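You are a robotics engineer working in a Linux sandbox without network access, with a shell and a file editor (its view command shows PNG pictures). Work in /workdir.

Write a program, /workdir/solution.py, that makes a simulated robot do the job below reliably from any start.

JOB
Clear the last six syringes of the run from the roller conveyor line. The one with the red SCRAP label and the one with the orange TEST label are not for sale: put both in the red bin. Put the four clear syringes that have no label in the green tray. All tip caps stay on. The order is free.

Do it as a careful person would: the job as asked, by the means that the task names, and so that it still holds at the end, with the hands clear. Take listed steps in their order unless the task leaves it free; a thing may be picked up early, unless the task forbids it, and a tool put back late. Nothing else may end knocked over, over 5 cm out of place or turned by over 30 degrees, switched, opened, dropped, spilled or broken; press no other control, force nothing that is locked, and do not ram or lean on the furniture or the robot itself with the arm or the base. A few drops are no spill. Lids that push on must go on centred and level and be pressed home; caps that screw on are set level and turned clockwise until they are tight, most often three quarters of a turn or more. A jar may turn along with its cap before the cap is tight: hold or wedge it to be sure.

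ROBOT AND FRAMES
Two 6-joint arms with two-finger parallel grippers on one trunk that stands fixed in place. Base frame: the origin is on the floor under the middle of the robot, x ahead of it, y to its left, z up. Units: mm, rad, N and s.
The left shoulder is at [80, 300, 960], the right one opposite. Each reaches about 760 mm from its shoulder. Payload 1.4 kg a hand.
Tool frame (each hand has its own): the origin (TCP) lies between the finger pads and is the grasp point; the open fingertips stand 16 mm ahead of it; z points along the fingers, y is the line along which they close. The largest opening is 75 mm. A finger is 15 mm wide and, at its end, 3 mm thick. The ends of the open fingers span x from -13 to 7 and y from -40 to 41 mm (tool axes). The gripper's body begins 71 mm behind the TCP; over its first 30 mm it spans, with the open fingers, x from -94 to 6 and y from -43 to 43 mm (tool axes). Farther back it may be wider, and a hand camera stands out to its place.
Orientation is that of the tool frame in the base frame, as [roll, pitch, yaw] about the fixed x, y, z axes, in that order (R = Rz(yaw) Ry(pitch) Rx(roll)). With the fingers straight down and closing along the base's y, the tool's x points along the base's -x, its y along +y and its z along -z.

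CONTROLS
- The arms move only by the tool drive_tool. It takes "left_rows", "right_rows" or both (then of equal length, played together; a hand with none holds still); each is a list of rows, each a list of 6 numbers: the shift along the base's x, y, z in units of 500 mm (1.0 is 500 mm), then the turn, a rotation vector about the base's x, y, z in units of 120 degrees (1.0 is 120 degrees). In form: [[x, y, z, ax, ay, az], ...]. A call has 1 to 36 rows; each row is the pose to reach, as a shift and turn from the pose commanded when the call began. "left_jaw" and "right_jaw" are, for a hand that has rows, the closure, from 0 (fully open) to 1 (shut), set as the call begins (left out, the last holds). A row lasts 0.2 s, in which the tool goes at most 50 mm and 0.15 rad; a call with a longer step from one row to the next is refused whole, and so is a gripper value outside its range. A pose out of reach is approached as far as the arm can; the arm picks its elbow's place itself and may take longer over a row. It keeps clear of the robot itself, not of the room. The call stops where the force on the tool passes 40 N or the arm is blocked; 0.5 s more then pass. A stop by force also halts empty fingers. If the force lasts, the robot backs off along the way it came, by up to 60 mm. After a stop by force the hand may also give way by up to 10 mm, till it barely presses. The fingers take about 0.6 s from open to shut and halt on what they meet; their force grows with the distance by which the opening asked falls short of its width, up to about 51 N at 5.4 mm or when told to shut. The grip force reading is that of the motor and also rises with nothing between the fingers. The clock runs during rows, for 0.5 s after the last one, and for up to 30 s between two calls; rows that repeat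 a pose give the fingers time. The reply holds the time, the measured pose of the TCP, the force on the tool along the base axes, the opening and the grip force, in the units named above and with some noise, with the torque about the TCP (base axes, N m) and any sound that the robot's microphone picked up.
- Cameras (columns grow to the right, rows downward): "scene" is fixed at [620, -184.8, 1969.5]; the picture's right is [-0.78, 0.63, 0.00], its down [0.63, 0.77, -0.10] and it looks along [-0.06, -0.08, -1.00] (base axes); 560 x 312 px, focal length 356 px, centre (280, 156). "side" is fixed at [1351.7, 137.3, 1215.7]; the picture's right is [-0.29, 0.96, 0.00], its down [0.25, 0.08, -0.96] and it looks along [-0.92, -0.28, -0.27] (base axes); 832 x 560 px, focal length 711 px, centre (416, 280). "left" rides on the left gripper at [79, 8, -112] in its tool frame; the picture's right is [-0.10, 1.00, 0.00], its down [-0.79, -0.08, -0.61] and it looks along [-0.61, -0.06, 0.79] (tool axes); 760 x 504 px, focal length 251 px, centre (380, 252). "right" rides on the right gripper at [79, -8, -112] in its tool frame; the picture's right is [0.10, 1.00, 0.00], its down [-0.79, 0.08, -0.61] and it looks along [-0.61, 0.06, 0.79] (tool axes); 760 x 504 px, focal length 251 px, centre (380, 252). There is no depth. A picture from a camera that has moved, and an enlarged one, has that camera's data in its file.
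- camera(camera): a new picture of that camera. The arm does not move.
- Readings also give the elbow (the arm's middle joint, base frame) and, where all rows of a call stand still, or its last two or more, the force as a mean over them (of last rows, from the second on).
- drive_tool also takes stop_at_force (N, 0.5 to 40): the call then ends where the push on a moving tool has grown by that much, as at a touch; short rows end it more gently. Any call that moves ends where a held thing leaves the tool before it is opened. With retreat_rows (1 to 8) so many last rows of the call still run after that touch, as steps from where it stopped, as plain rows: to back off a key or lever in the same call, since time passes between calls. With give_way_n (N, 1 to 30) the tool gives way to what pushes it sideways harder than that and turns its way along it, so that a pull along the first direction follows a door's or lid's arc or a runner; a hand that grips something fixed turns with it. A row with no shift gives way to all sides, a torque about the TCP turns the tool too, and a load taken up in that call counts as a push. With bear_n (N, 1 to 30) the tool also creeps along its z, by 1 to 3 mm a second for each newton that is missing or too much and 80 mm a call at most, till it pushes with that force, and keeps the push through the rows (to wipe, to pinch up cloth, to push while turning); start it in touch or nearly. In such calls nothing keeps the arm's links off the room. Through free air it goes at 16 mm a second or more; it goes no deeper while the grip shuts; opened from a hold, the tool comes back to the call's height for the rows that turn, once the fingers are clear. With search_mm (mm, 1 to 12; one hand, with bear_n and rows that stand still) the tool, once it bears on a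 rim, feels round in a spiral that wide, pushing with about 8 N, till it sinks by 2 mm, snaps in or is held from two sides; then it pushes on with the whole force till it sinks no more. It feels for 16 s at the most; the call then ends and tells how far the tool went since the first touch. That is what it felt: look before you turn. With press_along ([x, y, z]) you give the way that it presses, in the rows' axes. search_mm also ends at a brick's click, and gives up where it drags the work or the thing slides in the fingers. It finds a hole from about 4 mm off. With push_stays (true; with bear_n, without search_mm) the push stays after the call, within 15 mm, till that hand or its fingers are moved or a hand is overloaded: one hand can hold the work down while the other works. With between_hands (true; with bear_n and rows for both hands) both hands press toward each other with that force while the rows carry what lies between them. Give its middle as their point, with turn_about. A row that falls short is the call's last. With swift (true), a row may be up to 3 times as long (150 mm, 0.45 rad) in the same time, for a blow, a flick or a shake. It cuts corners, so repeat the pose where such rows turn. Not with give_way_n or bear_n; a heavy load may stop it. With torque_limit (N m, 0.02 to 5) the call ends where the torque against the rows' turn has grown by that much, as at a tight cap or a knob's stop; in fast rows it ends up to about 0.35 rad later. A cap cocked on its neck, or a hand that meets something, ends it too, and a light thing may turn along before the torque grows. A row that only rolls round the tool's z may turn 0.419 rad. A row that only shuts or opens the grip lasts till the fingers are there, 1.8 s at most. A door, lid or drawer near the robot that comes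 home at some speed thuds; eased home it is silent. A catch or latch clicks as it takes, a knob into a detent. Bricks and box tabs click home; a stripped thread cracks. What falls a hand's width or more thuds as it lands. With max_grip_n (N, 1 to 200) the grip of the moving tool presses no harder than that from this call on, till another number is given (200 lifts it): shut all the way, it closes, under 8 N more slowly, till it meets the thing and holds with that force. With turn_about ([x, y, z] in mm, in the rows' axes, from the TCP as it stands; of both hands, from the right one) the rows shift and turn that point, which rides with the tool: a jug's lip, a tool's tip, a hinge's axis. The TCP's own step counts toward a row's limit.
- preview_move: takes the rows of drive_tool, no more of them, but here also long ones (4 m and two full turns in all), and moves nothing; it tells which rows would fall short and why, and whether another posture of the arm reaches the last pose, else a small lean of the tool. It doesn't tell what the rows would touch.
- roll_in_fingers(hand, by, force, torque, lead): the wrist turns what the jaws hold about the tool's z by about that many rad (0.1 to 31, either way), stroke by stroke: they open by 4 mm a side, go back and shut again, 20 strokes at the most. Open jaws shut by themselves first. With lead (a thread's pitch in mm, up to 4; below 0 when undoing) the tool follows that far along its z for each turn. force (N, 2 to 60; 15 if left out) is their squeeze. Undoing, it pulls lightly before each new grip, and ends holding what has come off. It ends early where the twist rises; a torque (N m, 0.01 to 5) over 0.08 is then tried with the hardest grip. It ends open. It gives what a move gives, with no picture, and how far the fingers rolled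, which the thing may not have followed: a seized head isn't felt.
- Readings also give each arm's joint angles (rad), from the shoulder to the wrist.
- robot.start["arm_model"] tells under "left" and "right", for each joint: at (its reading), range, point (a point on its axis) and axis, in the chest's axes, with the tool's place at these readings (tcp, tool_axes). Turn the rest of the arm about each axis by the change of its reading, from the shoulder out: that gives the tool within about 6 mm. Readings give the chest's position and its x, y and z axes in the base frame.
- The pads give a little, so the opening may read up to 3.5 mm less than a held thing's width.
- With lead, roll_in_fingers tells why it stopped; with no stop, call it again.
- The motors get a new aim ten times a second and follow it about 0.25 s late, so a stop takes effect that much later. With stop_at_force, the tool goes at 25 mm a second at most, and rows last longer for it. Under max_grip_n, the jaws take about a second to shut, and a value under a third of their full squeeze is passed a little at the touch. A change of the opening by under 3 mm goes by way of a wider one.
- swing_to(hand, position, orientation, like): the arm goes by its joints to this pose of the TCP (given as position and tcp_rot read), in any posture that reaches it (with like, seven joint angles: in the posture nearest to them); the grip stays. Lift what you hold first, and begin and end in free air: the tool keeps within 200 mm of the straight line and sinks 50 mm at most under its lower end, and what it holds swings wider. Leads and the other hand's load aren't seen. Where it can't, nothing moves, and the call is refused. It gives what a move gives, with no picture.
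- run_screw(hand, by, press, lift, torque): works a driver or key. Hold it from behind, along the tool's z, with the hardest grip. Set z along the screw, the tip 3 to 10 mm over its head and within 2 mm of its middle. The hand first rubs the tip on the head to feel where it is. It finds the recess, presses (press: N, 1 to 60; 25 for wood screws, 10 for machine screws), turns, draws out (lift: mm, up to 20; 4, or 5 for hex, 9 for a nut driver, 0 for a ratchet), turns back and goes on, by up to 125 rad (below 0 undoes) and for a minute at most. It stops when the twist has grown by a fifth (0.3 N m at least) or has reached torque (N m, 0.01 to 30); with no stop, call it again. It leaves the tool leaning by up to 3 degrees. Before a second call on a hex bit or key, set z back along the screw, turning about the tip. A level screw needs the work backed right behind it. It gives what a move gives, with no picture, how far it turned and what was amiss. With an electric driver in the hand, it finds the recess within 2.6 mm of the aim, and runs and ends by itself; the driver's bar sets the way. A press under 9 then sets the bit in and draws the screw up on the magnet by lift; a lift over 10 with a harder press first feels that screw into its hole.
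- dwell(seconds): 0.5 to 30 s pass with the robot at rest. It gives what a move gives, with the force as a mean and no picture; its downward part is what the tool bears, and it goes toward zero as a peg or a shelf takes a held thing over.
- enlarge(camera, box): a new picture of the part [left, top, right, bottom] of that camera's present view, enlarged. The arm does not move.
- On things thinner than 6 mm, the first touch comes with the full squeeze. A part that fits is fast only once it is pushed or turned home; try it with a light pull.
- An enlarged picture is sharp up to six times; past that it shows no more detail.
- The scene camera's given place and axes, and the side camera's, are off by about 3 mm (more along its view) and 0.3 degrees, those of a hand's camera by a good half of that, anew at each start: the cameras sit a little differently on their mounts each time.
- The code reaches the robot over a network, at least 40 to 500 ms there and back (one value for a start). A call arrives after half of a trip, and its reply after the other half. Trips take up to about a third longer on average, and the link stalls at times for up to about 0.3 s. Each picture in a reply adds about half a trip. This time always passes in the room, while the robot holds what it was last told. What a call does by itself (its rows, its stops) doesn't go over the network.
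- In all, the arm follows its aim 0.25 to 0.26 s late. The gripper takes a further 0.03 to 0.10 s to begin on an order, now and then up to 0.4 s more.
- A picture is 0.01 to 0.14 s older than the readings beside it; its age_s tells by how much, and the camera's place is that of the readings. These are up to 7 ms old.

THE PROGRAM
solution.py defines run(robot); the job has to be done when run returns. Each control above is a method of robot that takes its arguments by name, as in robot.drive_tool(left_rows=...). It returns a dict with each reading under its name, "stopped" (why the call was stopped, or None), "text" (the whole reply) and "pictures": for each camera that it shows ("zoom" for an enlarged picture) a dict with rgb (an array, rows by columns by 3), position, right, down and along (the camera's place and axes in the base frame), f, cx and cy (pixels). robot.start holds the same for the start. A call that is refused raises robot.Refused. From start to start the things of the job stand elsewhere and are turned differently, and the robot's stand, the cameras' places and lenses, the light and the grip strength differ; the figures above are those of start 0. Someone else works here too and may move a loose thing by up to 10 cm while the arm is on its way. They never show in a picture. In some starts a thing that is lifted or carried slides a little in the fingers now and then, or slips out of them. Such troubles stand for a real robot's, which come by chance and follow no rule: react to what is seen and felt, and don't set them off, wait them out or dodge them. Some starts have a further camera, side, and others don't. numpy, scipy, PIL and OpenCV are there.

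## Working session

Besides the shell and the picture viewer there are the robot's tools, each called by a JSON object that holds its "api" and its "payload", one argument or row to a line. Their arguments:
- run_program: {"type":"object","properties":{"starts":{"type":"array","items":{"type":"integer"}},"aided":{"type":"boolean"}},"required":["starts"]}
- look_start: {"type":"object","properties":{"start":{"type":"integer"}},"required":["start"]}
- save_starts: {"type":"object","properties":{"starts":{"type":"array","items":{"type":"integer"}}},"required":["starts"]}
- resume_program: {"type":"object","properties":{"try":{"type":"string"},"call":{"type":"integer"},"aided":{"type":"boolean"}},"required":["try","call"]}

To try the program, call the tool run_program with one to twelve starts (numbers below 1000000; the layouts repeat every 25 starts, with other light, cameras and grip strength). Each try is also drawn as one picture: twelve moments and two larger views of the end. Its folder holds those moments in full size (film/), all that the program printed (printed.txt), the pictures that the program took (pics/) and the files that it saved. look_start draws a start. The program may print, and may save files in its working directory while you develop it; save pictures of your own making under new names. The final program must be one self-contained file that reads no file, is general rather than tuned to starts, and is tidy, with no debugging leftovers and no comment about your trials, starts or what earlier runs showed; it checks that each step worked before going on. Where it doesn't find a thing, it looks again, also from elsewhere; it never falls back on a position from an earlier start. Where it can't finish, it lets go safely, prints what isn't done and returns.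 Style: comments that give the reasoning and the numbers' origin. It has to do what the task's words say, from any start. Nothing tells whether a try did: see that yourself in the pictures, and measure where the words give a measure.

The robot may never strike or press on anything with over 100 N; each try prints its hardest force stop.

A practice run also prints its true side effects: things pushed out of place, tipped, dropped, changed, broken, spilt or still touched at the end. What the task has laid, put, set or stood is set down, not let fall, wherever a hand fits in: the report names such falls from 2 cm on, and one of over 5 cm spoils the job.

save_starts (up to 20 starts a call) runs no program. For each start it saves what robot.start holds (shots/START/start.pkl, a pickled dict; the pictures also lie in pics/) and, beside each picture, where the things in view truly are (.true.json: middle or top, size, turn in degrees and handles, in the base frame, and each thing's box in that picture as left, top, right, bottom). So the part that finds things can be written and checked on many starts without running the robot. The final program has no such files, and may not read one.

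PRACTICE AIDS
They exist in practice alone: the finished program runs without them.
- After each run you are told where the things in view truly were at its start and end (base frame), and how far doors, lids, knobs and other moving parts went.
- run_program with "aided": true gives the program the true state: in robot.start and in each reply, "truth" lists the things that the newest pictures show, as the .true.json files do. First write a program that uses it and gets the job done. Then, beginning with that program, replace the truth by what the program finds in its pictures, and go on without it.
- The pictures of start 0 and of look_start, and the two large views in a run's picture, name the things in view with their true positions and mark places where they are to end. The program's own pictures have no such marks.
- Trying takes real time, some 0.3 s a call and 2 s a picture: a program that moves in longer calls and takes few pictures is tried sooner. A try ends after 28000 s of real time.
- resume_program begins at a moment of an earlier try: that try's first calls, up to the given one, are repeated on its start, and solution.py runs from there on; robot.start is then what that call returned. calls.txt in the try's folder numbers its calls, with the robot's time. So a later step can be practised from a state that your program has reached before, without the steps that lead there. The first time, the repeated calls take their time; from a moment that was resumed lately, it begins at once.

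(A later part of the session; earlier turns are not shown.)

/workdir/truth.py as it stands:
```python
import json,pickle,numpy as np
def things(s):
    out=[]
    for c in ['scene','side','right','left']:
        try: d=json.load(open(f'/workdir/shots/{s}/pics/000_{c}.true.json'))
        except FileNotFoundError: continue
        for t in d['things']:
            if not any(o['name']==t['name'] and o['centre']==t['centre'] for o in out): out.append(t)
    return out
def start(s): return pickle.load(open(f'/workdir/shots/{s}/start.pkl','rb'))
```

{"api": "run_program", "payload": {
  "starts": [671109,805185,23636,808112,469364,515790,630591,286517,979518,54894,278645,383996]
}}

```text
start 671109: the program ran to its end; ended at 352 s after 221 calls; force stops 0; side effects: none; picture: runs/050_start671109/film.png
truly, at the start (base frame, mm): syringe middle [521.0, -618.0, 890.0], turned 0.0 degrees; syringe tray middle [619.0, -377.0, 870.0], turned -109.0 degrees; syringe middle [394.0, -617.0, 890.0], turned 0.0 degrees; syringe middle [331.0, -616.0, 890.0], turned 0.0 degrees; syringe middle [267.0, -617.0, 890.0], turned 0.0 degrees; test syringe middle [458.0, -613.0, 890.0], turned 180.0 degrees; reject bin middle [599.0, -142.0, 897.0], turned -176.0 degrees; scrap syringe middle [204.0, -613.0, 890.0], turned 180.0 degrees; tip cap middle [203.0, -547.0, 890.0], turned 180.0 degrees; syringe plunger middle [204.0, -634.0, 890.0], slid to -0.0 (shut 0.0, open 66.0); tip cap middle [267.0, -551.0, 891.0], turned 0.0 degrees; syringe plunger middle [267.0, -638.0, 890.0], slid to 0.0 (shut 0.0, open 66.0); tip cap middle [331.0, -550.0, 891.0], turned 0.0 degrees; syringe plunger middle [331.0, -637.0, 890.0], slid to 0.0 (shut 0.0, open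 66.0); roller chain middle [346.0, -610.0, 879.0], slid to -0.0 (shut -4.0, open 36.0); tip cap middle [394.0, -551.0, 891.0], turned 0.0 degrees
truly, at the end (base frame, mm): syringe middle [635.0, -364.0, 875.0], turned 72.0 degrees; syringe tray middle [619.0, -377.0, 870.0], turned -109.0 degrees; syringe middle [622.0, -397.0, 875.0], turned 68.0 degrees; syringe middle [644.0, -335.0, 875.0], turned 68.0 degrees; syringe middle [610.0, -431.0, 875.0], turned 72.0 degrees; test syringe middle [630.0, -122.0, 875.0], turned 7.0 degrees; reject bin middle [599.0, -142.0, 897.0], turned -176.0 degrees; scrap syringe middle [613.0, -154.0, 875.0], turned -179.0 degrees; tip cap middle [605.0, -89.0, 872.0], turned -179.0 degrees; syringe plunger middle [615.0, -175.0, 876.0], slid to 0.0 (shut 0.0, open 66.0); syringe plunger middle [628.0, -102.0, 876.0], slid to -0.0 (shut 0.0, open 66.0); tip cap middle [582.0, -313.0, 872.0], turned 68.0 degrees; tip cap middle [638.0, -188.0, 872.0], turned 7.0 degrees; tip cap middle [573.0, -342.0, 872.0], turned 72.0 degrees
truly, parts that move: syringe plunger slides from 0 (shut) to 66 (open) mm: -0 at the start, -0 to -0 on the way, -0 at the end; roller chain slides from -4 (shut) to 36 (open) mm: -0 at the start, -0 to -0 on the way, -0 at the end; conveyor emergency stop slides from 0 (shut) to 8 (open) mm: 0 at the start, 0 to 0 on the way, 0 at the end; speed dial turns from 0 (shut) to 100 (open) degrees: 50 at the start, 50 to 50 on the way, 50 at the end
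Done: 4 of 4 syringes seen in the green tray.
Done: 2 of 2 syringes seen in the red bin.

start 805185: the program ran to its end; ended at 1127 s after 784 calls; force stops 0; side effects: none; picture: runs/050_start805185/film.png
truly, at the start (base frame, mm): syringe middle [521.0, -568.0, 890.0], turned 0.0 degrees; syringe tray middle [621.0, -348.0, 872.0], turned -178.0 degrees; syringe middle [394.0, -567.0, 890.0], turned 0.0 degrees; syringe middle [331.0, -566.0, 890.0], turned 0.0 degrees; syringe middle [267.0, -567.0, 890.0], turned 0.0 degrees; test syringe middle [458.0, -563.0, 890.0], turned 180.0 degrees; reject bin middle [626.0, -175.0, 897.0], turned -91.0 degrees; scrap syringe middle [204.0, -563.0, 890.0], turned 180.0 degrees; tip cap middle [203.0, -497.0, 890.0], turned 180.0 degrees; syringe plunger middle [204.0, -584.0, 890.0], slid to -0.0 (shut 0.0, open 66.0); tip cap middle [267.0, -501.0, 891.0], turned 0.0 degrees; syringe plunger middle [267.0, -588.0, 890.0], slid to 0.0 (shut 0.0, open 66.0); tip cap middle [331.0, -500.0, 891.0], turned 0.0 degrees; syringe plunger middle [331.0, -587.0, 890.0], slid to 0.0 (shut 0.0, open 66.0); roller chain middle [346.0, -560.0, 879.0], slid to -0.0 (shut -4.0, open 36.0); tip cap middle [394.0, -501.0, 891.0], turned 0.0 degrees
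truly, at the end (base frame, mm): syringe middle [608.0, -337.0, 876.0], turned -180.0 degrees; syringe tray middle [621.0, -348.0, 872.0], turned -178.0 degrees; syringe middle [571.0, -356.0, 877.0], turned 1.0 degrees; syringe middle [674.0, -352.0, 877.0], turned -6.0 degrees; syringe middle [489.0, -571.0, 891.0], turned -180.0 degrees; test syringe middle [642.0, -166.0, 875.0], turned -89.0 degrees; reject bin middle [626.0, -175.0, 897.0], turned -91.0 degrees; scrap syringe middle [204.0, -563.0, 890.0], turned -180.0 degrees; tip cap middle [204.0, -497.0, 890.0], turned 180.0 degrees; tip cap middle [576.0, -166.0, 872.0], turned -89.0 degrees; tip cap middle [569.0, -290.0, 873.0], turned 1.0 degrees
truly, parts that move: syringe plunger slides from 0 (shut) to 66 (open) mm: -0 at the start, -0 to -0 on the way, 0 at the end; roller chain slides from -4 (shut) to 36 (open) mm: -0 at the start, -0 to -0 on the way, -0 at the end; speed dial turns from 0 (shut) to 100 (open) degrees: 50 at the start, 50 to 50 on the way, 50 at the end; conveyor emergency stop slides from 0 (shut) to 8 (open) mm: 0 at the start, 0 to 0 on the way, 0 at the end
Backing off, since a syringe is not where it was.
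Backing off, since a syringe is not where it was.
Backing off, since the green tray does not look as expected.
Backing off, since a syringe is not where it was.
Backing off, since the green tray does not look as expected.
Backing off, since the green tray does not look as expected.
Backing off, since the green tray does not look as expected.
Backing off, since the green tray does not look as expected.
Backing off, since the green tray does not look as expected.
Backing off, since a syringe is not where it was.
Backing off, since the green tray does not look as expected.
Backing off, since the green tray does not look as expected.
Backing off, since the green tray does not look as expected.
Backing off, since the green tray does not look as expected.
Backing off, since the green tray does not look as expected.
Backing off, since the green tray does not look as expected.
Backing off, since the green tray does not look as expected.
Backing off, since the green tray does not look as expected.
Backing off, since the green tray does not look as expected.
Backing off, since the green tray does not look as expected.
Backing off, since the green tray does not look as expected.
Backing off, since a syringe is not where it was.
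Backing off, since the green tray does not look as expected.
Backing off, since the green tray does not look as expected.
NOT DONE: 2 of 4 syringes seen in the green tray.
NOT DONE: 1 of 2 syringes seen in the red bin.

start 23636: the program ran to its end; ended at 351 s after 208 calls; force stops 0; side effects: none; picture: runs/050_start23636/film.png
truly, at the start (base frame, mm): syringe middle [471.0, -618.0, 890.0], turned 0.0 degrees; syringe tray middle [576.0, -397.0, 870.0], turned -81.0 degrees; syringe middle [344.0, -617.0, 890.0], turned 0.0 degrees; syringe middle [281.0, -616.0, 890.0], turned 0.0 degrees; syringe middle [217.0, -617.0, 890.0], turned 0.0 degrees; test syringe middle [408.0, -613.0, 890.0], turned 180.0 degrees; reject bin middle [533.0, -199.0, 897.0], turned 5.0 degrees; scrap syringe middle [154.0, -613.0, 890.0], turned 180.0 degrees; tip cap middle [153.0, -547.0, 890.0], turned 180.0 degrees; tip cap middle [217.0, -551.0, 891.0], turned 0.0 degrees; syringe plunger middle [154.0, -634.0, 890.0], slid to -0.0 (shut 0.0, open 66.0); syringe plunger middle [217.0, -638.0, 890.0], slid to 0.0 (shut 0.0, open 66.0); tip cap middle [281.0, -550.0, 891.0], turned 0.0 degrees; syringe plunger middle [281.0, -637.0, 890.0], slid to 0.0 (shut 0.0, open 66.0); roller chain middle [296.0, -610.0, 879.0], slid to -0.0 (shut -4.0, open 36.0); tip cap middle [344.0, -551.0, 891.0], turned 0.0 degrees
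truly, at the end (base frame, mm): syringe middle [586.0, -411.0, 875.0], turned 101.0 degrees; syringe tray middle [576.0, -397.0, 870.0], turned -81.0 degrees; syringe middle [578.0, -380.0, 875.0], turned 97.0 degrees; syringe middle [576.0, -344.0, 875.0], turned 92.0 degrees; syringe middle [592.0, -449.0, 875.0], turned 101.0 degrees; test syringe middle [564.0, -185.0, 875.0], turned 6.0 degrees; reject bin middle [533.0, -199.0, 897.0], turned 5.0 degrees; scrap syringe middle [532.0, -190.0, 875.0], turned 4.0 degrees; syringe plunger middle [530.0, -169.0, 876.0], slid to 0.0 (shut 0.0, open 66.0); syringe plunger middle [562.0, -164.0, 876.0], slid to 0.0 (shut 0.0, open 66.0); tip cap middle [539.0, -255.0, 872.0], turned 4.0 degrees; tip cap middle [570.0, -251.0, 872.0], turned 6.0 degrees; tip cap middle [511.0, -356.0, 872.0], turned 92.0 degrees; tip cap middle [513.0, -391.0, 872.0], turned 97.0 degrees
truly, parts that move: syringe plunger slides from 0 (shut) to 66 (open) mm: -0 at the start, -0 to -0 on the way, 0 at the end; roller chain slides from -4 (shut) to 36 (open) mm: -0 at the start, -0 to -0 on the way, -0 at the end; speed dial turns from 0 (shut) to 100 (open) degrees: 50 at the start, 50 to 50 on the way, 50 at the end; conveyor emergency stop slides from 0 (shut) to 8 (open) mm: 0 at the start, 0 to 0 on the way, 0 at the end
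Done: 4 of 4 syringes seen in the green tray.
Done: 2 of 2 syringes seen in the red bin.

start 808112: the program ran to its end; ended at 289 s after 212 calls; force stops 0; side effects: none; picture: runs/050_start808112/film.png
truly, at the start (base frame, mm): syringe middle [521.0, -568.0, 890.0], turned 0.0 degrees; syringe tray middle [628.0, -348.0, 872.0], turned -105.0 degrees; syringe middle [394.0, -567.0, 890.0], turned 0.0 degrees; syringe middle [331.0, -566.0, 890.0], turned 0.0 degrees; syringe middle [267.0, -567.0, 890.0], turned 0.0 degrees; test syringe middle [458.0, -563.0, 890.0], turned 180.0 degrees; reject bin middle [635.0, -175.0, 897.0], turned 90.0 degrees; scrap syringe middle [204.0, -563.0, 890.0], turned 180.0 degrees; syringe plunger middle [204.0, -584.0, 890.0], slid to -0.0 (shut 0.0, open 66.0); tip cap middle [203.0, -497.0, 890.0], turned 180.0 degrees; tip cap middle [267.0, -501.0, 891.0], turned 0.0 degrees; syringe plunger middle [267.0, -588.0, 890.0], slid to 0.0 (shut 0.0, open 66.0); tip cap middle [331.0, -500.0, 891.0], turned 0.0 degrees; syringe plunger middle [331.0, -587.0, 890.0], slid to 0.0 (shut 0.0, open 66.0); roller chain middle [346.0, -560.0, 879.0], slid to -0.0 (shut -4.0, open 36.0); tip cap middle [394.0, -501.0, 891.0], turned 0.0 degrees
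truly, at the end (base frame, mm): syringe middle [642.0, -329.0, 876.0], turned 76.0 degrees; syringe tray middle [628.0, -349.0, 872.0], turned -105.0 degrees; syringe middle [633.0, -361.0, 877.0], turned 71.0 degrees; syringe middle [624.0, -394.0, 878.0], turned 51.0 degrees; syringe middle [651.0, -299.0, 875.0], turned 76.0 degrees; test syringe middle [648.0, -144.0, 875.0], turned -84.0 degrees; reject bin middle [635.0, -174.0, 897.0], turned 90.0 degrees; scrap syringe middle [647.0, -174.0, 875.0], turned -104.0 degrees; tip cap middle [582.0, -142.0, 872.0], turned -83.0 degrees; tip cap middle [583.0, -158.0, 872.0], turned -105.0 degrees; tip cap middle [587.0, -282.0, 873.0], turned 76.0 degrees; tip cap middle [578.0, -314.0, 873.0], turned 76.0 degrees
truly, parts that move: syringe plunger slides from 0 (shut) to 66 (open) mm: -0 at the start, -0 to -0 on the way, -0 at the end; roller chain slides from -4 (shut) to 36 (open) mm: -0 at the start, -0 to -0 on the way, -0 at the end; speed dial turns from 0 (shut) to 100 (open) degrees: 50 at the start, 50 to 50 on the way, 50 at the end; conveyor emergency stop slides from 0 (shut) to 8 (open) mm: 0 at the start, 0 to 0 on the way, 0 at the end
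Done: 4 of 4 syringes seen in the green tray.
Done: 2 of 2 syringes seen in the red bin.

start 469364: the program ran to its end; ended at 318 s after 234 calls; force stops 0; side effects: none; picture: runs/050_start469364/film.png
truly, at the start (base frame, mm): syringe middle [521.0, -568.0, 890.0], turned 0.0 degrees; syringe tray middle [606.0, -355.0, 870.0], turned -85.0 degrees; syringe middle [394.0, -567.0, 890.0], turned 0.0 degrees; syringe middle [331.0, -566.0, 890.0], turned 0.0 degrees; syringe middle [267.0, -567.0, 890.0], turned 0.0 degrees; test syringe middle [458.0, -563.0, 890.0], turned 180.0 degrees; reject bin middle [605.0, -140.0, 897.0], turned -179.0 degrees; scrap syringe middle [204.0, -563.0, 890.0], turned 180.0 degrees; syringe plunger middle [204.0, -584.0, 890.0], slid to -0.0 (shut 0.0, open 66.0); tip cap middle [203.0, -497.0, 890.0], turned 180.0 degrees; tip cap middle [267.0, -501.0, 891.0], turned 0.0 degrees; syringe plunger middle [267.0, -588.0, 890.0], slid to 0.0 (shut 0.0, open 66.0); tip cap middle [331.0, -500.0, 891.0], turned 0.0 degrees; syringe plunger middle [331.0, -587.0, 890.0], slid to 0.0 (shut 0.0, open 66.0); roller chain middle [346.0, -560.0, 879.0], slid to -0.0 (shut -4.0, open 36.0); tip cap middle [394.0, -501.0, 891.0], turned 0.0 degrees
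truly, at the end (base frame, mm): syringe middle [620.0, -371.0, 875.0], turned 97.0 degrees; syringe tray middle [606.0, -355.0, 870.0], turned -85.0 degrees; syringe middle [614.0, -341.0, 875.0], turned 93.0 degrees; syringe middle [619.0, -403.0, 875.0], turned 91.0 degrees; syringe middle [612.0, -306.0, 875.0], turned 98.0 degrees; test syringe middle [636.0, -125.0, 875.0], turned 5.0 degrees; reject bin middle [605.0, -140.0, 897.0], turned -179.0 degrees; scrap syringe middle [615.0, -150.0, 875.0], turned -176.0 degrees; tip cap middle [546.0, -314.0, 872.0], turned 98.0 degrees; tip cap middle [610.0, -84.0, 872.0], turned -176.0 degrees; syringe plunger middle [616.0, -171.0, 876.0], slid to 0.0 (shut 0.0, open 66.0); tip cap middle [548.0, -345.0, 872.0], turned 93.0 degrees; syringe plunger middle [634.0, -104.0, 876.0], slid to -0.0 (shut 0.0, open 66.0)
truly, parts that move: syringe plunger slides from 0 (shut) to 66 (open) mm: -0 at the start, -0 to -0 on the way, -0 at the end; roller chain slides from -4 (shut) to 36 (open) mm: -0 at the start, -0 to -0 on the way, -0 at the end; conveyor emergency stop slides from 0 (shut) to 8 (open) mm: 0 at the start, 0 to 0 on the way, 0 at the end; speed dial turns from 0 (shut) to 100 (open) degrees: 50 at the start, 50 to 50 on the way, 50 at the end
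Backing off, since the red bin does not look as expected.
Done: 4 of 4 syringes seen in the green tray.
Done: 2 of 2 syringes seen in the red bin.

start 515790: the program ran to its end; ended at 334 s after 205 calls; force stops 0; side effects: none; picture: runs/050_start515790/film.png
truly, at the start (base frame, mm): syringe middle [471.0, -568.0, 890.0], turned 0.0 degrees; syringe tray middle [575.0, -343.0, 870.0], turned 103.0 degrees; syringe middle [344.0, -567.0, 890.0], turned 0.0 degrees; syringe middle [281.0, -566.0, 890.0], turned 0.0 degrees; syringe middle [217.0, -567.0, 890.0], turned 0.0 degrees; test syringe middle [408.0, -563.0, 890.0], turned 180.0 degrees; reject bin middle [572.0, -168.0, 897.0], turned -96.0 degrees; scrap syringe middle [154.0, -563.0, 890.0], turned 180.0 degrees; tip cap middle [153.0, -497.0, 890.0], turned 180.0 degrees; syringe plunger middle [154.0, -584.0, 890.0], slid to -0.0 (shut 0.0, open 66.0); tip cap middle [217.0, -501.0, 891.0], turned 0.0 degrees; syringe plunger middle [217.0, -588.0, 890.0], slid to 0.0 (shut 0.0, open 66.0); tip cap middle [281.0, -500.0, 891.0], turned 0.0 degrees; syringe plunger middle [281.0, -587.0, 890.0], slid to 0.0 (shut 0.0, open 66.0); roller chain middle [296.0, -560.0, 879.0], slid to -0.0 (shut -4.0, open 36.0); tip cap middle [344.0, -501.0, 891.0], turned 0.0 degrees
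truly, at the end (base frame, mm): syringe middle [587.0, -358.0, 875.0], turned 101.0 degrees; syringe tray middle [576.0, -344.0, 870.0], turned 103.0 degrees; syringe middle [578.0, -325.0, 875.0], turned 102.0 degrees; syringe middle [592.0, -389.0, 875.0], turned 95.0 degrees; syringe middle [576.0, -295.0, 875.0], turned 104.0 degrees; test syringe middle [592.0, -138.0, 875.0], turned -93.0 degrees; reject bin middle [572.0, -168.0, 897.0], turned -96.0 degrees; scrap syringe middle [587.0, -177.0, 875.0], turned -98.0 degrees; tip cap middle [526.0, -134.0, 872.0], turned -93.0 degrees; tip cap middle [522.0, -166.0, 872.0], turned -98.0 degrees; tip cap middle [511.0, -309.0, 872.0], turned 104.0 degrees; tip cap middle [514.0, -342.0, 872.0], turned 102.0 degrees; syringe plunger middle [613.0, -139.0, 876.0], slid to -0.0 (shut 0.0, open 66.0); syringe plunger middle [608.0, -180.0, 876.0], slid to -0.0 (shut 0.0, open 66.0); tip cap middle [522.0, -367.0, 872.0], turned 101.0 degrees; sponge middle [680.0, -20.0, 876.0]
truly, parts that move: syringe plunger slides from 0 (shut) to 66 (open) mm: -0 at the start, -0 to -0 on the way, -0 at the end; roller chain slides from -4 (shut) to 36 (open) mm: -0 at the start, -0 to -0 on the way, -0 at the end; speed dial turns from 0 (shut) to 100 (open) degrees: 50 at the start, 50 to 50 on the way, 50 at the end; conveyor emergency stop slides from 0 (shut) to 8 (open) mm: 0 at the start, 0 to 0 on the way, 0 at the end
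Done: 4 of 4 syringes seen in the green tray.
Done: 2 of 2 syringes seen in the red bin.

start 630591: the program ran to its end; ended at 294 s after 208 calls; force stops 0; side effects: none; picture: runs/050_start630591/film.png
truly, at the start (base frame, mm): syringe middle [471.0, -568.0, 890.0], turned 0.0 degrees; syringe tray middle [585.0, -330.0, 870.0], turned 90.0 degrees; syringe middle [344.0, -567.0, 890.0], turned 0.0 degrees; syringe middle [281.0, -566.0, 890.0], turned 0.0 degrees; syringe middle [217.0, -567.0, 890.0], turned 0.0 degrees; test syringe middle [408.0, -563.0, 890.0], turned 180.0 degrees; reject bin middle [553.0, -171.0, 897.0], turned 89.0 degrees; scrap syringe middle [154.0, -563.0, 890.0], turned 180.0 degrees; tip cap middle [153.0, -497.0, 890.0], turned 180.0 degrees; syringe plunger middle [154.0, -584.0, 890.0], slid to -0.0 (shut 0.0, open 66.0); tip cap middle [217.0, -501.0, 891.0], turned 0.0 degrees; syringe plunger middle [217.0, -588.0, 890.0], slid to 0.0 (shut 0.0, open 66.0); tip cap middle [281.0, -500.0, 891.0], turned 0.0 degrees; syringe plunger middle [281.0, -587.0, 890.0], slid to 0.0 (shut 0.0, open 66.0); roller chain middle [296.0, -560.0, 879.0], slid to -0.0 (shut -4.0, open 36.0); tip cap middle [344.0, -501.0, 891.0], turned 0.0 degrees
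truly, at the end (base frame, mm): syringe middle [593.0, -348.0, 875.0], turned 92.0 degrees; syringe tray middle [586.0, -330.0, 870.0], turned 90.0 degrees; syringe middle [592.0, -314.0, 875.0], turned 88.0 degrees; syringe middle [595.0, -280.0, 875.0], turned 85.0 degrees; syringe middle [595.0, -384.0, 875.0], turned 92.0 degrees; test syringe middle [565.0, -142.0, 875.0], turned -90.0 degrees; reject bin middle [553.0, -171.0, 897.0], turned 89.0 degrees; scrap syringe middle [565.0, -182.0, 875.0], turned -92.0 degrees; tip cap middle [499.0, -139.0, 872.0], turned -90.0 degrees; tip cap middle [500.0, -178.0, 872.0], turned -92.0 degrees; tip cap middle [529.0, -281.0, 872.0], turned 85.0 degrees; syringe plunger middle [586.0, -143.0, 876.0], slid to -0.0 (shut 0.0, open 66.0); tip cap middle [526.0, -315.0, 872.0], turned 88.0 degrees; syringe plunger middle [586.0, -183.0, 876.0], slid to -0.0 (shut 0.0, open 66.0); tip cap middle [527.0, -350.0, 872.0], turned 92.0 degrees; sponge middle [680.0, -20.0, 876.0]
truly, parts that move: syringe plunger slides from 0 (shut) to 66 (open) mm: -0 at the start, -0 to -0 on the way, -0 at the end; roller chain slides from -4 (shut) to 36 (open) mm: -0 at the start, -0 to -0 on the way, -0 at the end; conveyor emergency stop slides from 0 (shut) to 8 (open) mm: 0 at the start, 0 to 0 on the way, 0 at the end; speed dial turns from 0 (shut) to 100 (open) degrees: 50 at the start, 50 to 50 on the way, 50 at the end
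Done: 4 of 4 syringes seen in the green tray.
Done: 2 of 2 syringes seen in the red bin.

start 286517: the program ran to its end; ended at 297 s after 215 calls; force stops 0; side effects: none; picture: runs/050_start286517/film.png
truly, at the start (base frame, mm): syringe middle [521.0, -568.0, 890.0], turned 0.0 degrees; syringe tray middle [640.0, -359.0, 870.0], turned 88.0 degrees; syringe middle [394.0, -567.0, 890.0], turned 0.0 degrees; syringe middle [331.0, -566.0, 890.0], turned 0.0 degrees; syringe middle [267.0, -567.0, 890.0], turned 0.0 degrees; test syringe middle [458.0, -563.0, 890.0], turned 180.0 degrees; reject bin middle [635.0, -175.0, 897.0], turned 90.0 degrees; scrap syringe middle [204.0, -563.0, 890.0], turned 180.0 degrees; syringe plunger middle [204.0, -584.0, 890.0], slid to -0.0 (shut 0.0, open 66.0); tip cap middle [203.0, -497.0, 890.0], turned 180.0 degrees; tip cap middle [267.0, -501.0, 891.0], turned 0.0 degrees; syringe plunger middle [267.0, -588.0, 890.0], slid to 0.0 (shut 0.0, open 66.0); tip cap middle [331.0, -500.0, 891.0], turned 0.0 degrees; syringe plunger middle [331.0, -587.0, 890.0], slid to 0.0 (shut 0.0, open 66.0); roller chain middle [346.0, -560.0, 879.0], slid to -0.0 (shut -4.0, open 36.0); tip cap middle [394.0, -501.0, 891.0], turned 0.0 degrees
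truly, at the end (base frame, mm): syringe middle [649.0, -374.0, 875.0], turned 89.0 degrees; syringe tray middle [640.0, -359.0, 870.0], turned 88.0 degrees; syringe middle [653.0, -337.0, 875.0], turned 82.0 degrees; syringe middle [646.0, -409.0, 875.0], turned 85.0 degrees; syringe middle [652.0, -309.0, 875.0], turned 89.0 degrees; test syringe middle [648.0, -160.0, 875.0], turned -88.0 degrees; reject bin middle [635.0, -175.0, 897.0], turned 90.0 degrees; scrap syringe middle [648.0, -205.0, 875.0], turned -91.0 degrees; tip cap middle [582.0, -160.0, 872.0], turned -88.0 degrees; tip cap middle [582.0, -204.0, 872.0], turned -91.0 degrees; tip cap middle [586.0, -306.0, 872.0], turned 89.0 degrees
truly, parts that move: syringe plunger slides from 0 (shut) to 66 (open) mm: -0 at the start, -0 to -0 on the way, 0 at the end; roller chain slides from -4 (shut) to 36 (open) mm: -0 at the start, -0 to -0 on the way, -0 at the end; conveyor emergency stop slides from 0 (shut) to 8 (open) mm: 0 at the start, 0 to 0 on the way, 0 at the end; speed dial turns from 0 (shut) to 100 (open) degrees: 50 at the start, 50 to 50 on the way, 50 at the end
Done: 4 of 4 syringes seen in the green tray.
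Done: 2 of 2 syringes seen in the red bin.

start 979518: the program ran to its end; ended at 320 s after 206 calls; force stops 0; side effects: none; picture: runs/050_start979518/film.png
truly, at the start (base frame, mm): syringe middle [521.0, -568.0, 890.0], turned 0.0 degrees; syringe tray middle [616.0, -362.0, 872.0], turned 80.0 degrees; syringe middle [394.0, -567.0, 890.0], turned 0.0 degrees; syringe middle [331.0, -566.0, 890.0], turned 0.0 degrees; syringe middle [267.0, -567.0, 890.0], turned 0.0 degrees; test syringe middle [458.0, -563.0, 890.0], turned 180.0 degrees; reject bin middle [635.0, -175.0, 897.0], turned 90.0 degrees; scrap syringe middle [204.0, -563.0, 890.0], turned 180.0 degrees; syringe plunger middle [204.0, -584.0, 890.0], slid to -0.0 (shut 0.0, open 66.0); tip cap middle [203.0, -497.0, 890.0], turned 180.0 degrees; syringe plunger middle [267.0, -588.0, 890.0], slid to 0.0 (shut 0.0, open 66.0); tip cap middle [267.0, -501.0, 891.0], turned 0.0 degrees; syringe plunger middle [331.0, -587.0, 890.0], slid to 0.0 (shut 0.0, open 66.0); tip cap middle [331.0, -500.0, 891.0], turned 0.0 degrees; roller chain middle [346.0, -560.0, 879.0], slid to -0.0 (shut -4.0, open 36.0); syringe plunger middle [394.0, -588.0, 890.0], slid to -0.0 (shut 0.0, open 66.0)
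truly, at the end (base frame, mm): syringe middle [631.0, -341.0, 876.0], turned 82.0 degrees; syringe tray middle [616.0, -362.0, 872.0], turned 80.0 degrees; syringe middle [624.0, -375.0, 877.0], turned 77.0 degrees; syringe middle [619.0, -408.0, 878.0], turned 74.0 degrees; syringe middle [635.0, -310.0, 875.0], turned 81.0 degrees; test syringe middle [646.0, -161.0, 875.0], turned -85.0 degrees; reject bin middle [635.0, -175.0, 897.0], turned 90.0 degrees; scrap syringe middle [643.0, -195.0, 875.0], turned -83.0 degrees; tip cap middle [580.0, -161.0, 872.0], turned -85.0 degrees; tip cap middle [577.0, -203.0, 872.0], turned -83.0 degrees; tip cap middle [570.0, -299.0, 873.0], turned 82.0 degrees; tip cap middle [565.0, -331.0, 873.0], turned 82.0 degrees
truly, parts that move: syringe plunger slides from 0 (shut) to 66 (open) mm: -0 at the start, -0 to -0 on the way, -0 at the end; roller chain slides from -4 (shut) to 36 (open) mm: -0 at the start, -0 to -0 on the way, -0 at the end; conveyor emergency stop slides from 0 (shut) to 8 (open) mm: 0 at the start, 0 to 0 on the way, 0 at the end; speed dial turns from 0 (shut) to 100 (open) degrees: 50 at the start, 50 to 50 on the way, 50 at the end
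Done: 4 of 4 syringes seen in the green tray.
Done: 2 of 2 syringes seen in the red bin.

start 54894: the program ran to its end; ended at 299 s after 210 calls; force stops 0; side effects: none; picture: runs/050_start54894/film.png
truly, at the start (base frame, mm): syringe middle [521.0, -568.0, 890.0], turned 0.0 degrees; syringe tray middle [633.0, -363.0, 870.0], turned -90.0 degrees; syringe middle [394.0, -567.0, 890.0], turned 0.0 degrees; syringe middle [331.0, -566.0, 890.0], turned 0.0 degrees; syringe middle [267.0, -567.0, 890.0], turned 0.0 degrees; test syringe middle [458.0, -563.0, 890.0], turned 180.0 degrees; reject bin middle [616.0, -176.0, 897.0], turned -83.0 degrees; scrap syringe middle [204.0, -563.0, 890.0], turned 180.0 degrees; tip cap middle [203.0, -497.0, 890.0], turned 180.0 degrees; syringe plunger middle [204.0, -584.0, 890.0], slid to -0.0 (shut 0.0, open 66.0); tip cap middle [267.0, -501.0, 891.0], turned 0.0 degrees; syringe plunger middle [267.0, -588.0, 890.0], slid to 0.0 (shut 0.0, open 66.0); tip cap middle [331.0, -500.0, 891.0], turned 0.0 degrees; syringe plunger middle [331.0, -587.0, 890.0], slid to 0.0 (shut 0.0, open 66.0); roller chain middle [346.0, -560.0, 879.0], slid to -0.0 (shut -4.0, open 36.0); tip cap middle [394.0, -501.0, 891.0], turned 0.0 degrees
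truly, at the end (base frame, mm): syringe middle [641.0, -379.0, 875.0], turned 92.0 degrees; syringe tray middle [633.0, -364.0, 870.0], turned -90.0 degrees; syringe middle [644.0, -346.0, 875.0], turned 89.0 degrees; syringe middle [643.0, -411.0, 875.0], turned 86.0 degrees; syringe middle [641.0, -312.0, 875.0], turned 91.0 degrees; test syringe middle [628.0, -181.0, 875.0], turned -70.0 degrees; reject bin middle [616.0, -178.0, 897.0], turned -82.0 degrees; scrap syringe middle [637.0, -217.0, 875.0], turned -84.0 degrees; tip cap middle [563.0, -189.0, 872.0], turned -70.0 degrees; tip cap middle [571.0, -224.0, 872.0], turned -84.0 degrees; tip cap middle [575.0, -312.0, 872.0], turned 91.0 degrees
truly, parts that move: syringe plunger slides from 0 (shut) to 66 (open) mm: -0 at the start, -0 to -0 on the way, 0 at the end; roller chain slides from -4 (shut) to 36 (open) mm: -0 at the start, -0 to -0 on the way, -0 at the end; conveyor emergency stop slides from 0 (shut) to 8 (open) mm: 0 at the start, 0 to 0 on the way, 0 at the end; speed dial turns from 0 (shut) to 100 (open) degrees: 50 at the start, 50 to 50 on the way, 50 at the end
Done: 4 of 4 syringes seen in the green tray.
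Done: 2 of 2 syringes seen in the red bin.

start 278645: the program ran to its end; ended at 366 s after 194 calls; force stops 0; side effects: none; picture: runs/050_start278645/film.png
truly, at the start (base frame, mm): syringe middle [521.0, -568.0, 890.0], turned 0.0 degrees; syringe tray middle [625.0, -343.0, 870.0], turned 179.0 degrees; syringe middle [394.0, -567.0, 890.0], turned 0.0 degrees; syringe middle [331.0, -566.0, 890.0], turned 0.0 degrees; syringe middle [267.0, -567.0, 890.0], turned 0.0 degrees; test syringe middle [458.0, -563.0, 890.0], turned 180.0 degrees; reject bin middle [635.0, -175.0, 897.0], turned 90.0 degrees; scrap syringe middle [204.0, -563.0, 890.0], turned 180.0 degrees; tip cap middle [203.0, -497.0, 890.0], turned 180.0 degrees; syringe plunger middle [204.0, -584.0, 890.0], slid to -0.0 (shut 0.0, open 66.0); tip cap middle [267.0, -501.0, 891.0], turned 0.0 degrees; syringe plunger middle [267.0, -588.0, 890.0], slid to 0.0 (shut 0.0, open 66.0); tip cap middle [331.0, -500.0, 891.0], turned 0.0 degrees; syringe plunger middle [331.0, -587.0, 890.0], slid to 0.0 (shut 0.0, open 66.0); roller chain middle [346.0, -560.0, 879.0], slid to -0.0 (shut -4.0, open 36.0); tip cap middle [394.0, -501.0, 891.0], turned 0.0 degrees
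truly, at the end (base frame, mm): syringe middle [580.0, -331.0, 875.0], turned 179.0 degrees; syringe tray middle [625.0, -343.0, 870.0], turned 179.0 degrees; syringe middle [643.0, -353.0, 875.0], turned -1.0 degrees; syringe middle [674.0, -335.0, 875.0], turned 8.0 degrees; syringe middle [612.0, -333.0, 875.0], turned 179.0 degrees; test syringe middle [647.0, -164.0, 875.0], turned -87.0 degrees; reject bin middle [635.0, -175.0, 897.0], turned 90.0 degrees; scrap syringe middle [647.0, -206.0, 875.0], turned -94.0 degrees; tip cap middle [581.0, -165.0, 872.0], turned -87.0 degrees; tip cap middle [581.0, -201.0, 872.0], turned -94.0 degrees; syringe plunger middle [581.0, -310.0, 876.0], slid to -0.0 (shut 0.0, open 66.0)
truly, parts that move: syringe plunger slides from 0 (shut) to 66 (open) mm: -0 at the start, -0 to -0 on the way, -0 at the end; roller chain slides from -4 (shut) to 36 (open) mm: -0 at the start, -0 to -0 on the way, -0 at the end; speed dial turns from 0 (shut) to 100 (open) degrees: 50 at the start, 50 to 50 on the way, 50 at the end; conveyor emergency stop slides from 0 (shut) to 8 (open) mm: 0 at the start, 0 to 0 on the way, 0 at the end
Done: 4 of 4 syringes seen in the green tray.
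Done: 2 of 2 syringes seen in the red bin.

start 383996: the program ran to its end; ended at 361 s after 219 calls; force stops 0; side effects: none; picture: runs/050_start383996/film.png
truly, at the start (base frame, mm): syringe middle [521.0, -568.0, 890.0], turned 0.0 degrees; syringe tray middle [620.0, -344.0, 870.0], turned 88.0 degrees; syringe middle [394.0, -567.0, 890.0], turned 0.0 degrees; syringe middle [331.0, -566.0, 890.0], turned 0.0 degrees; syringe middle [267.0, -567.0, 890.0], turned 0.0 degrees; test syringe middle [458.0, -563.0, 890.0], turned 180.0 degrees; reject bin middle [656.0, -164.0, 897.0], turned 91.0 degrees; scrap syringe middle [204.0, -563.0, 890.0], turned 180.0 degrees; tip cap middle [203.0, -497.0, 890.0], turned 180.0 degrees; syringe plunger middle [204.0, -584.0, 890.0], slid to -0.0 (shut 0.0, open 66.0); tip cap middle [267.0, -501.0, 891.0], turned 0.0 degrees; syringe plunger middle [267.0, -588.0, 890.0], slid to 0.0 (shut 0.0, open 66.0); tip cap middle [331.0, -500.0, 891.0], turned 0.0 degrees; syringe plunger middle [331.0, -587.0, 890.0], slid to 0.0 (shut 0.0, open 66.0); roller chain middle [346.0, -560.0, 879.0], slid to -0.0 (shut -4.0, open 36.0); tip cap middle [394.0, -501.0, 891.0], turned 0.0 degrees
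truly, at the end (base frame, mm): syringe middle [629.0, -359.0, 875.0], turned 90.0 degrees; syringe tray middle [621.0, -338.0, 870.0], turned 88.0 degrees; syringe middle [629.0, -324.0, 875.0], turned 86.0 degrees; syringe middle [630.0, -289.0, 875.0], turned 84.0 degrees; syringe middle [629.0, -386.0, 875.0], turned 89.0 degrees; test syringe middle [667.0, -154.0, 875.0], turned -87.0 degrees; reject bin middle [656.0, -164.0, 897.0], turned 91.0 degrees; scrap syringe middle [670.0, -196.0, 875.0], turned -85.0 degrees; tip cap middle [601.0, -155.0, 872.0], turned -86.0 degrees; tip cap middle [564.0, -290.0, 872.0], turned 83.0 degrees; tip cap middle [604.0, -203.0, 872.0], turned -85.0 degrees; tip cap middle [563.0, -321.0, 872.0], turned 86.0 degrees
truly, parts that move: syringe plunger slides from 0 (shut) to 66 (open) mm: -0 at the start, -0 to -0 on the way, 0 at the end; roller chain slides from -4 (shut) to 36 (open) mm: -0 at the start, -0 to -0 on the way, -0 at the end; speed dial turns from 0 (shut) to 100 (open) degrees: 50 at the start, 50 to 50 on the way, 50 at the end; conveyor emergency stop slides from 0 (shut) to 8 (open) mm: 0 at the start, 0 to 0 on the way, 0 at the end; line main switch turns from 0 (shut) to 90 (open) degrees: 90 at the start, 90 to 90 on the way, 90 at the end
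Done: 4 of 4 syringes seen in the green tray.
Done: 2 of 2 syringes seen in the red bin.
```

View /workdir/runs/050_start805185/film.png

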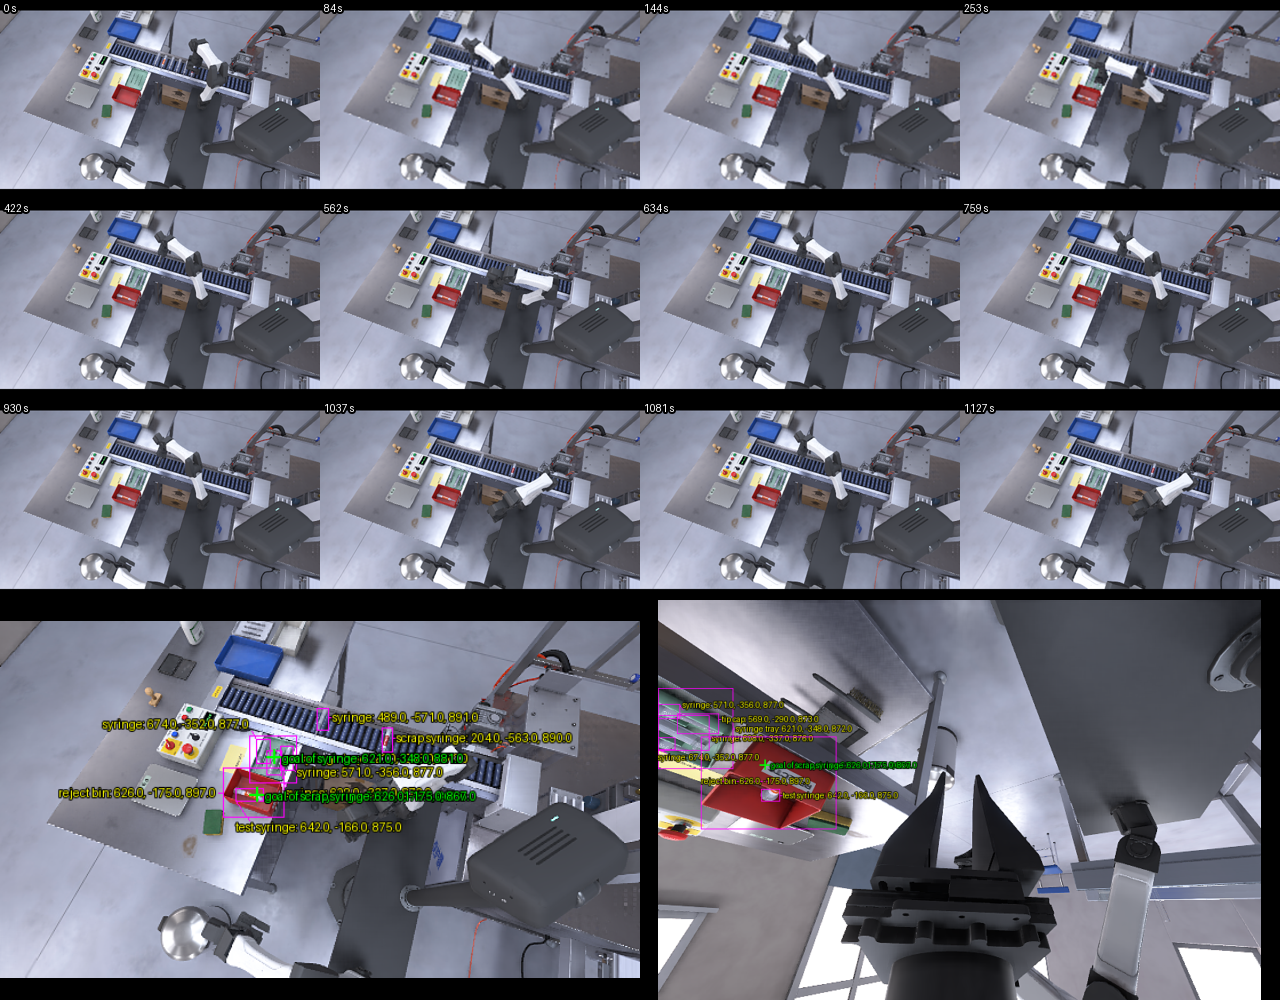

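```bash
cd /workdir && md5sum solution.py && ls runs/050_start805185/pics | wc -l && ls runs/050_start805185/pics | head -60 | tr '\n' ' ' && cat t_pics.py && cat tk.py && head -30 runs/050_start805185/calls.txt
```

```text
1cc92315d44bbd96bf4dacf7894d3771  solution.py
790
000_left.json 000_left.png 000_right.json 000_right.png 000_scene.json 000_scene.png 000_side.json 000_side.png 002_scene.json 002_scene.png 003_zoom.json 003_zoom.png 004_zoom.json 004_zoom.png 005_zoom.json 005_zoom.png 006_zoom.json 006_zoom.png 007_zoom.json 007_zoom.png 008_zoom.json 008_zoom.png 009_zoom.json 009_zoom.png 010_zoom.json 010_zoom.png 013_right.json 013_right.png 016_right.json 016_right.png 023_right.json 023_right.png 028_right.json 028_right.png 032_right.json 032_right.png 047_scene.json 047_scene.png 048_zoom.json 048_zoom.png 049_zoom.json 049_zoom.png 050_zoom.json 050_zoom.png 051_zoom.json 051_zoom.png 052_zoom.json 052_zoom.png 053_zoom.json 053_zoom.png 056_right.json 056_right.png 059_right.json 059_right.png 066_right.json 066_right.png 071_right.json 071_right.png 074_right.json 074_right.png "replay the surveys of a final-build try from its saved pictures: t_pics.py run:start"
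import sys,json,glob,os
import dv
from dv import *
np.set_printoptions(suppress=True,linewidth=160)
def P(f):
    j=json.load(open(f[:-4]+'.json')); j['rgb']=cv2.imread(f)[...,::-1].copy(); return j
def views(r,s):
    fs=sorted(glob.glob('runs/%03d_start%s/pics/*.png'%(int(r),s)))
    for i,f in enumerate(fs):
        if not f.endswith('scene.png') or '/000_' in f: continue
        Z=[]
        for g in fs[i+1:]:
            if not g.endswith('zoom.png'): break
            Z.append(P(g))
        pic=P(f); v=View(pic); pts=[]
        for z in Z:
            px=(np.array(z['rgb'].shape[1::-1])/2-[z['cx'],z['cy']])/z['f']; pts.append(v.eye+v.camera[:3,:3]@np.append(px,1)*1000)
        it=iter(Z); R=type('R',(),{'enlarge':staticmethod(lambda **k:{'pictures':{'zoom':next(it)}})})
        yield os.path.basename(f),sharpened(R,pic,np.array(pts))
if __name__=='__main__':
  for a in sys.argv[1:]:
    line=None; foot=np.array([60,-300,919.]); ims=[]
    for name,v in views(*a.split(':')):
        c=Cell(line); c.boxes={b:find_box(v,b) for b in (TRAY,BIN)}
        if any(T is None for T in c.boxes.values()): print(name,'no box'); continue
        if line is None: line=c.line=find_line(v,(c.boxes[TRAY][:3,3]+foot)/2)
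        S=find_syringes(v,c,None,foot); print(name,len(S),sum(map(c.is_done,S)))
        for y in S:
            if c.box_round(y.pose[:3,3]) is TRAY:
                L=np.linalg.inv(c.boxes[TRAY])@y.pose
                if not c.is_done(y) or abs(L[2,0])>.08: print('    ',c.is_done(y),L[:3,3].round(1),np.degrees([heading_of(L),np.arcsin(L[2,0])]).round(1))
        im=v.rgb.copy()
        for y in S:
            e=outlines(v,[(syringe_solids(y.pose),LIGHT,1)],3)
            for p in v.pixels(e.points): cv2.circle(im,tuple(np.int32(p.round())),0,(255,255,0) if c.is_done(y) else (255,0,255),-1)
        for p in v.pixels(box_edges(v,c.boxes[TRAY],TRAY,4).points): cv2.circle(im,tuple(np.int32(p.round())),0,(0,0,255),-1)
        x,y=np.int32(v.pixels(c.boxes[TRAY][:3,3])); ims.append(cv2.resize(im[y-130:y+130,x-130:x+130],None,fx=1.7,fy=1.7))
    sheet(ims[-6:],3,'a')
import numpy as np, cv2, json, pickle
from PIL import Image
def proj(p,X):
    d=np.asarray(X,float)-p['position']; z=d@p['along']
    return np.stack([p['cx']+p['f']*(d@p['right'])/z, p['cy']+p['f']*(d@p['down'])/z],-1)
def ray(p,u,v):
    return np.asarray(p['along'])+np.multiply.outer((np.asarray(u)-p['cx'])/p['f'],p['right'])+np.multiply.outer((np.asarray(v)-p['cy'])/p['f'],p['down'])
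def hit(p,u,v,z):
    d=ray(p,u,v); return p['position']+d*((z-p['position'][2])/d[...,2])[...,None]
def ortho(p,c,z,w,h,res,yaw=0):
    a=np.array([np.cos(yaw),np.sin(yaw),0]); b=np.array([np.sin(yaw),-np.cos(yaw),0])
    U,V=np.meshgrid(np.arange(-w/2,w/2,res),np.arange(-h/2,h/2,res))
    X=np.array([c[0],c[1],z])+U[...,None]*a+V[...,None]*b
    q=(proj(p,X)-0.5).astype(np.float32)
    return cv2.remap(p['rgb'],q[...,0],q[...,1],cv2.INTER_CUBIC)
def load(path):
    p=json.load(open(path+'.json'))
    p={k:(np.array(v) if isinstance(v,list) else v) for k,v in p.items()}
    p['rgb']=np.array(Image.open(path+'.png').convert('RGB')); return p
def grid(im,w,h,res,step=10):
    im=im.copy()
    for x in np.arange(-(w//2//step)*step,w/2,step):
        u=int(round((x+w/2)/res)); cv2.line(im,(u,0),(u,8 if x%50 else 20),(255,255,0),1)
        if x%20==0: cv2.putText(im,str(int(x)),(u-8,32),0,0.35,(255,255,0))
    for y in np.arange(-(h//2//step)*step,h/2,step):
        v=int(round((y+h/2)/res)); cv2.line(im,(0,v),(8 if y%50 else 20,v),(255,255,0),1)
        cv2.putText(im,str(int(y)),(22,v+4),0,0.35,(255,255,0))
    return im
def save(im,name): Image.fromarray(im).save('/workdir/view/'+name+'.png')
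import glob
def lastrun(n=1): return sorted(glob.glob('/workdir/runs/*'))[-n]
def sheet(ims,cols,name,tags=None,scale=1):
    ims=[cv2.resize(i,None,fx=scale,fy=scale,interpolation=cv2.INTER_AREA) if scale!=1 else i for i in ims]
    h=max(i.shape[0] for i in ims); w=max(i.shape[1] for i in ims)
    M=np.zeros((h*((len(ims)+cols-1)//cols),w*cols,3),np.uint8)
    for k,i in enumerate(ims):
        y,x=h*(k//cols),w*(k%cols); M[y:y+i.shape[0],x:x+i.shape[1]]=i
        if tags: cv2.putText(M,str(tags[k]),(x+5,y+15),0,0.5,(255,255,0),1)
    save(M,name)
def scat(x,y,c,xl,yl,w=250,h=200,title=''):
    im=np.full((h,w,3),255,np.uint8); X=lambda v:int((v-xl[0])/(xl[1]-xl[0])*(w-1)); Y=lambda v:int((yl[1]-v)/(yl[1]-yl[0])*(h-1))
    for k in np.linspace(*yl,9): cv2.line(im,(0,Y(k)),(w,Y(k)),(225,225,225))
    cv2.line(im,(X(0),0),(X(0),h),(120,120,120)); cv2.line(im,(0,Y(0)),(w,Y(0)),(120,120,120)); cv2.rectangle(im,(0,0),(w-1,h-1),(0,0,0))
    c=np.asarray(c,float); c=(c-c.min())/(np.ptp(c)+1e-9)
    for a,b,k in zip(x,y,c): cv2.circle(im,(X(a),Y(np.clip(b,*yl))),2,(int(255*k),0,int(255*(1-k))),-1)
    return cv2.putText(im,title,(3,12),0,.4,(0,0,0))
1 4.9 s drive_tool
2 5.2 s camera
3 5.5 s enlarge
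4 5.9 s enlarge
5 6.3 s enlarge
6 6.7 s enlarge
7 7.0 s enlarge
8 7.4 s enlarge
9 7.7 s enlarge
10 8.1 s enlarge
11 20.1 s drive_tool
12 20.3 s camera
13 21.8 s drive_tool
14 22.9 s drive_tool
15 23.2 s camera
16 25.6 s drive_tool
17 28.2 s drive_tool
18 30.7 s drive_tool
19 32.5 s drive_tool
20 32.7 s camera
21 35.7 s drive_tool
22 38.5 s drive_tool
23 42.5 s drive_tool
24 42.7 s camera
25 44.6 s drive_tool
26 45.9 s drive_tool
27 46.2 s camera
28 48.1 s drive_tool
29 49.6 s drive_tool
30 50.8 s drive_tool
```

```bash
cd /workdir && cat dv.py && timeout 560 python t_pics.py 50:805185 2>&1 | tail -70
```

```text
import glob,pickle,time,sys
exec(''.join(open(f).read() for f in sorted(glob.glob('/workdir/src/[a-g]_*.py'))))
from tk import sheet,save,lastrun,load
import truth as TR
def draw(view,edges,k=2,crop=None):
    im=cv2.resize(view.rgb,None,fx=k,fy=k,interpolation=cv2.INTER_CUBIC)
    if edges is not None:
        R=responses(view,edges,2)[:,1:4].max(1)
        for p,n,r,rd in zip((view.pixels(edges.points)+.5)*k-.5,edges.normals,R,edges.ridge):
            cv2.circle(im,tuple(np.int32(np.round(p))),1,((0,255,0) if not rd else (0,255,255)) if r>.25 else (255,0,255),-1)
    return im if crop is None else im[crop[1]*k:crop[3]*k,crop[0]*k:crop[2]*k]
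def true_world(T):
    W={'syr':[]}
    ch=[t for t in T if t['name']=='roller chain'][0]; ax=-np.array(ch['axis']); ax=unit(ax); h=np.arctan2(ax[1],ax[0])+np.pi/2
    for t in T:
        if t['name'].endswith('syringe'):
            hh=np.radians(t['yaw'])+np.pi/2; hh=hh if np.cos(hh-h)>0 else hh+np.pi
            W['syr'].append((level(*t['centre'],hh)@level(9.5,0,0,0),t['name']))
        if t['name']=='syringe tray': W['tray']=level(*t['centre'][:2],TABLE_Z,np.radians(t['yaw']+90))
        if t['name']=='reject bin': W['bin']=level(*t['centre'][:2],TABLE_Z,np.radians(t['yaw']+90))
    L=level(*ch['centre'][:2],ROLLER_Z,h)
    ys=np.array([place_in(L,S[:3,3])[1] for S,_ in W['syr']]); ph=np.angle(np.exp(2j*np.pi*ys/PITCH).sum())/2/np.pi*PITCH
    W['line']=L@level(0,ph+PITCH/2,0,0)
    for i,(S,n) in enumerate(W['syr']):
        l=place_in(W['line'],S[:3,3]); W['syr'][i]=(W['line']@level(l[0],(np.round(l[1]/PITCH-.5)+.5)*PITCH,VALLEY_Z-ROLLER_Z,0),n)
    return W
def note(*a): pass
002_scene.png 6 0
047_scene.png 6 1
083_scene.png 6 2
118_scene.png 6 3
156_scene.png 6 3
     False [27.5 41.5 18.8] [178.5  -9.6]
170_scene.png 6 3
     False [28.2 41.5 18.7] [178.6 -10.2]
184_scene.png 6 3
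     False [27.4 41.4 18.8] [178.5  -9.6]
213_scene.png 4 3
231_scene.png 5 3
239_scene.png 5 3
257_scene.png 6 3
     False [27.4 41.4 18.8] [178.4  -9.6]
285_scene.png 4 3
     False [27.3 41.7 18.8] [178.7  -9.6]
302_scene.png 3 3
320_scene.png 6 3
     False [27.1 41.5 18.8] [178.6  -9.6]
348_scene.png 4 3
     False [27.3 41.6 18.8] [178.6  -9.6]
365_scene.png 4 3
     False [27.4 41.6 18.8] [178.6  -9.6]
382_scene.png 3 3
399_scene.png 5 3
407_scene.png 5 3
425_scene.png 6 3
     False [28.4 41.5 18.7] [178.7 -10.2]
453_scene.png 4 3
     False [27.9 41.6 18.8] [179.   -9.6]
470_scene.png 3 3
486_scene.png 6 3
     False [27.4 41.5 18.8] [178.6  -9.6]
514_scene.png 4 3
     False [27.6 41.6 18.8] [178.5  -9.6]
531_scene.png 4 3
     False [27.3 41.5 18.8] [178.6  -9.6]
548_scene.png 3 3
565_scene.png 6 3
     False [28.1 41.6 18.7] [178.8 -10.2]
592_scene.png 3 3
609_scene.png 4 3
     False [27.9 41.8 18.7] [178.9 -10.2]
626_scene.png 3 3
643_scene.png 6 3
     False [27.3 41.5 18.8] [178.5  -9.6]
670_scene.png 4 3
     False [28.1 41.6 18.7] [178.9 -10.2]
687_scene.png 4 3
     False [27.3 41.5 18.8] [178.6  -9.6]
704_scene.png 4 3
     False [28.3 41.7 18.7] [179.1 -10.2]
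721_scene.png 5 3
729_scene.png 5 3
746_scene.png 5 3
754_scene.png 5 3
781_scene.png 3 3
798_scene.png 4 3
     False [27.2 41.5 18.8] [178.7  -9.6]
814_scene.png 6 3
     False [27.4 41.5 18.8] [178.5  -9.6]
```

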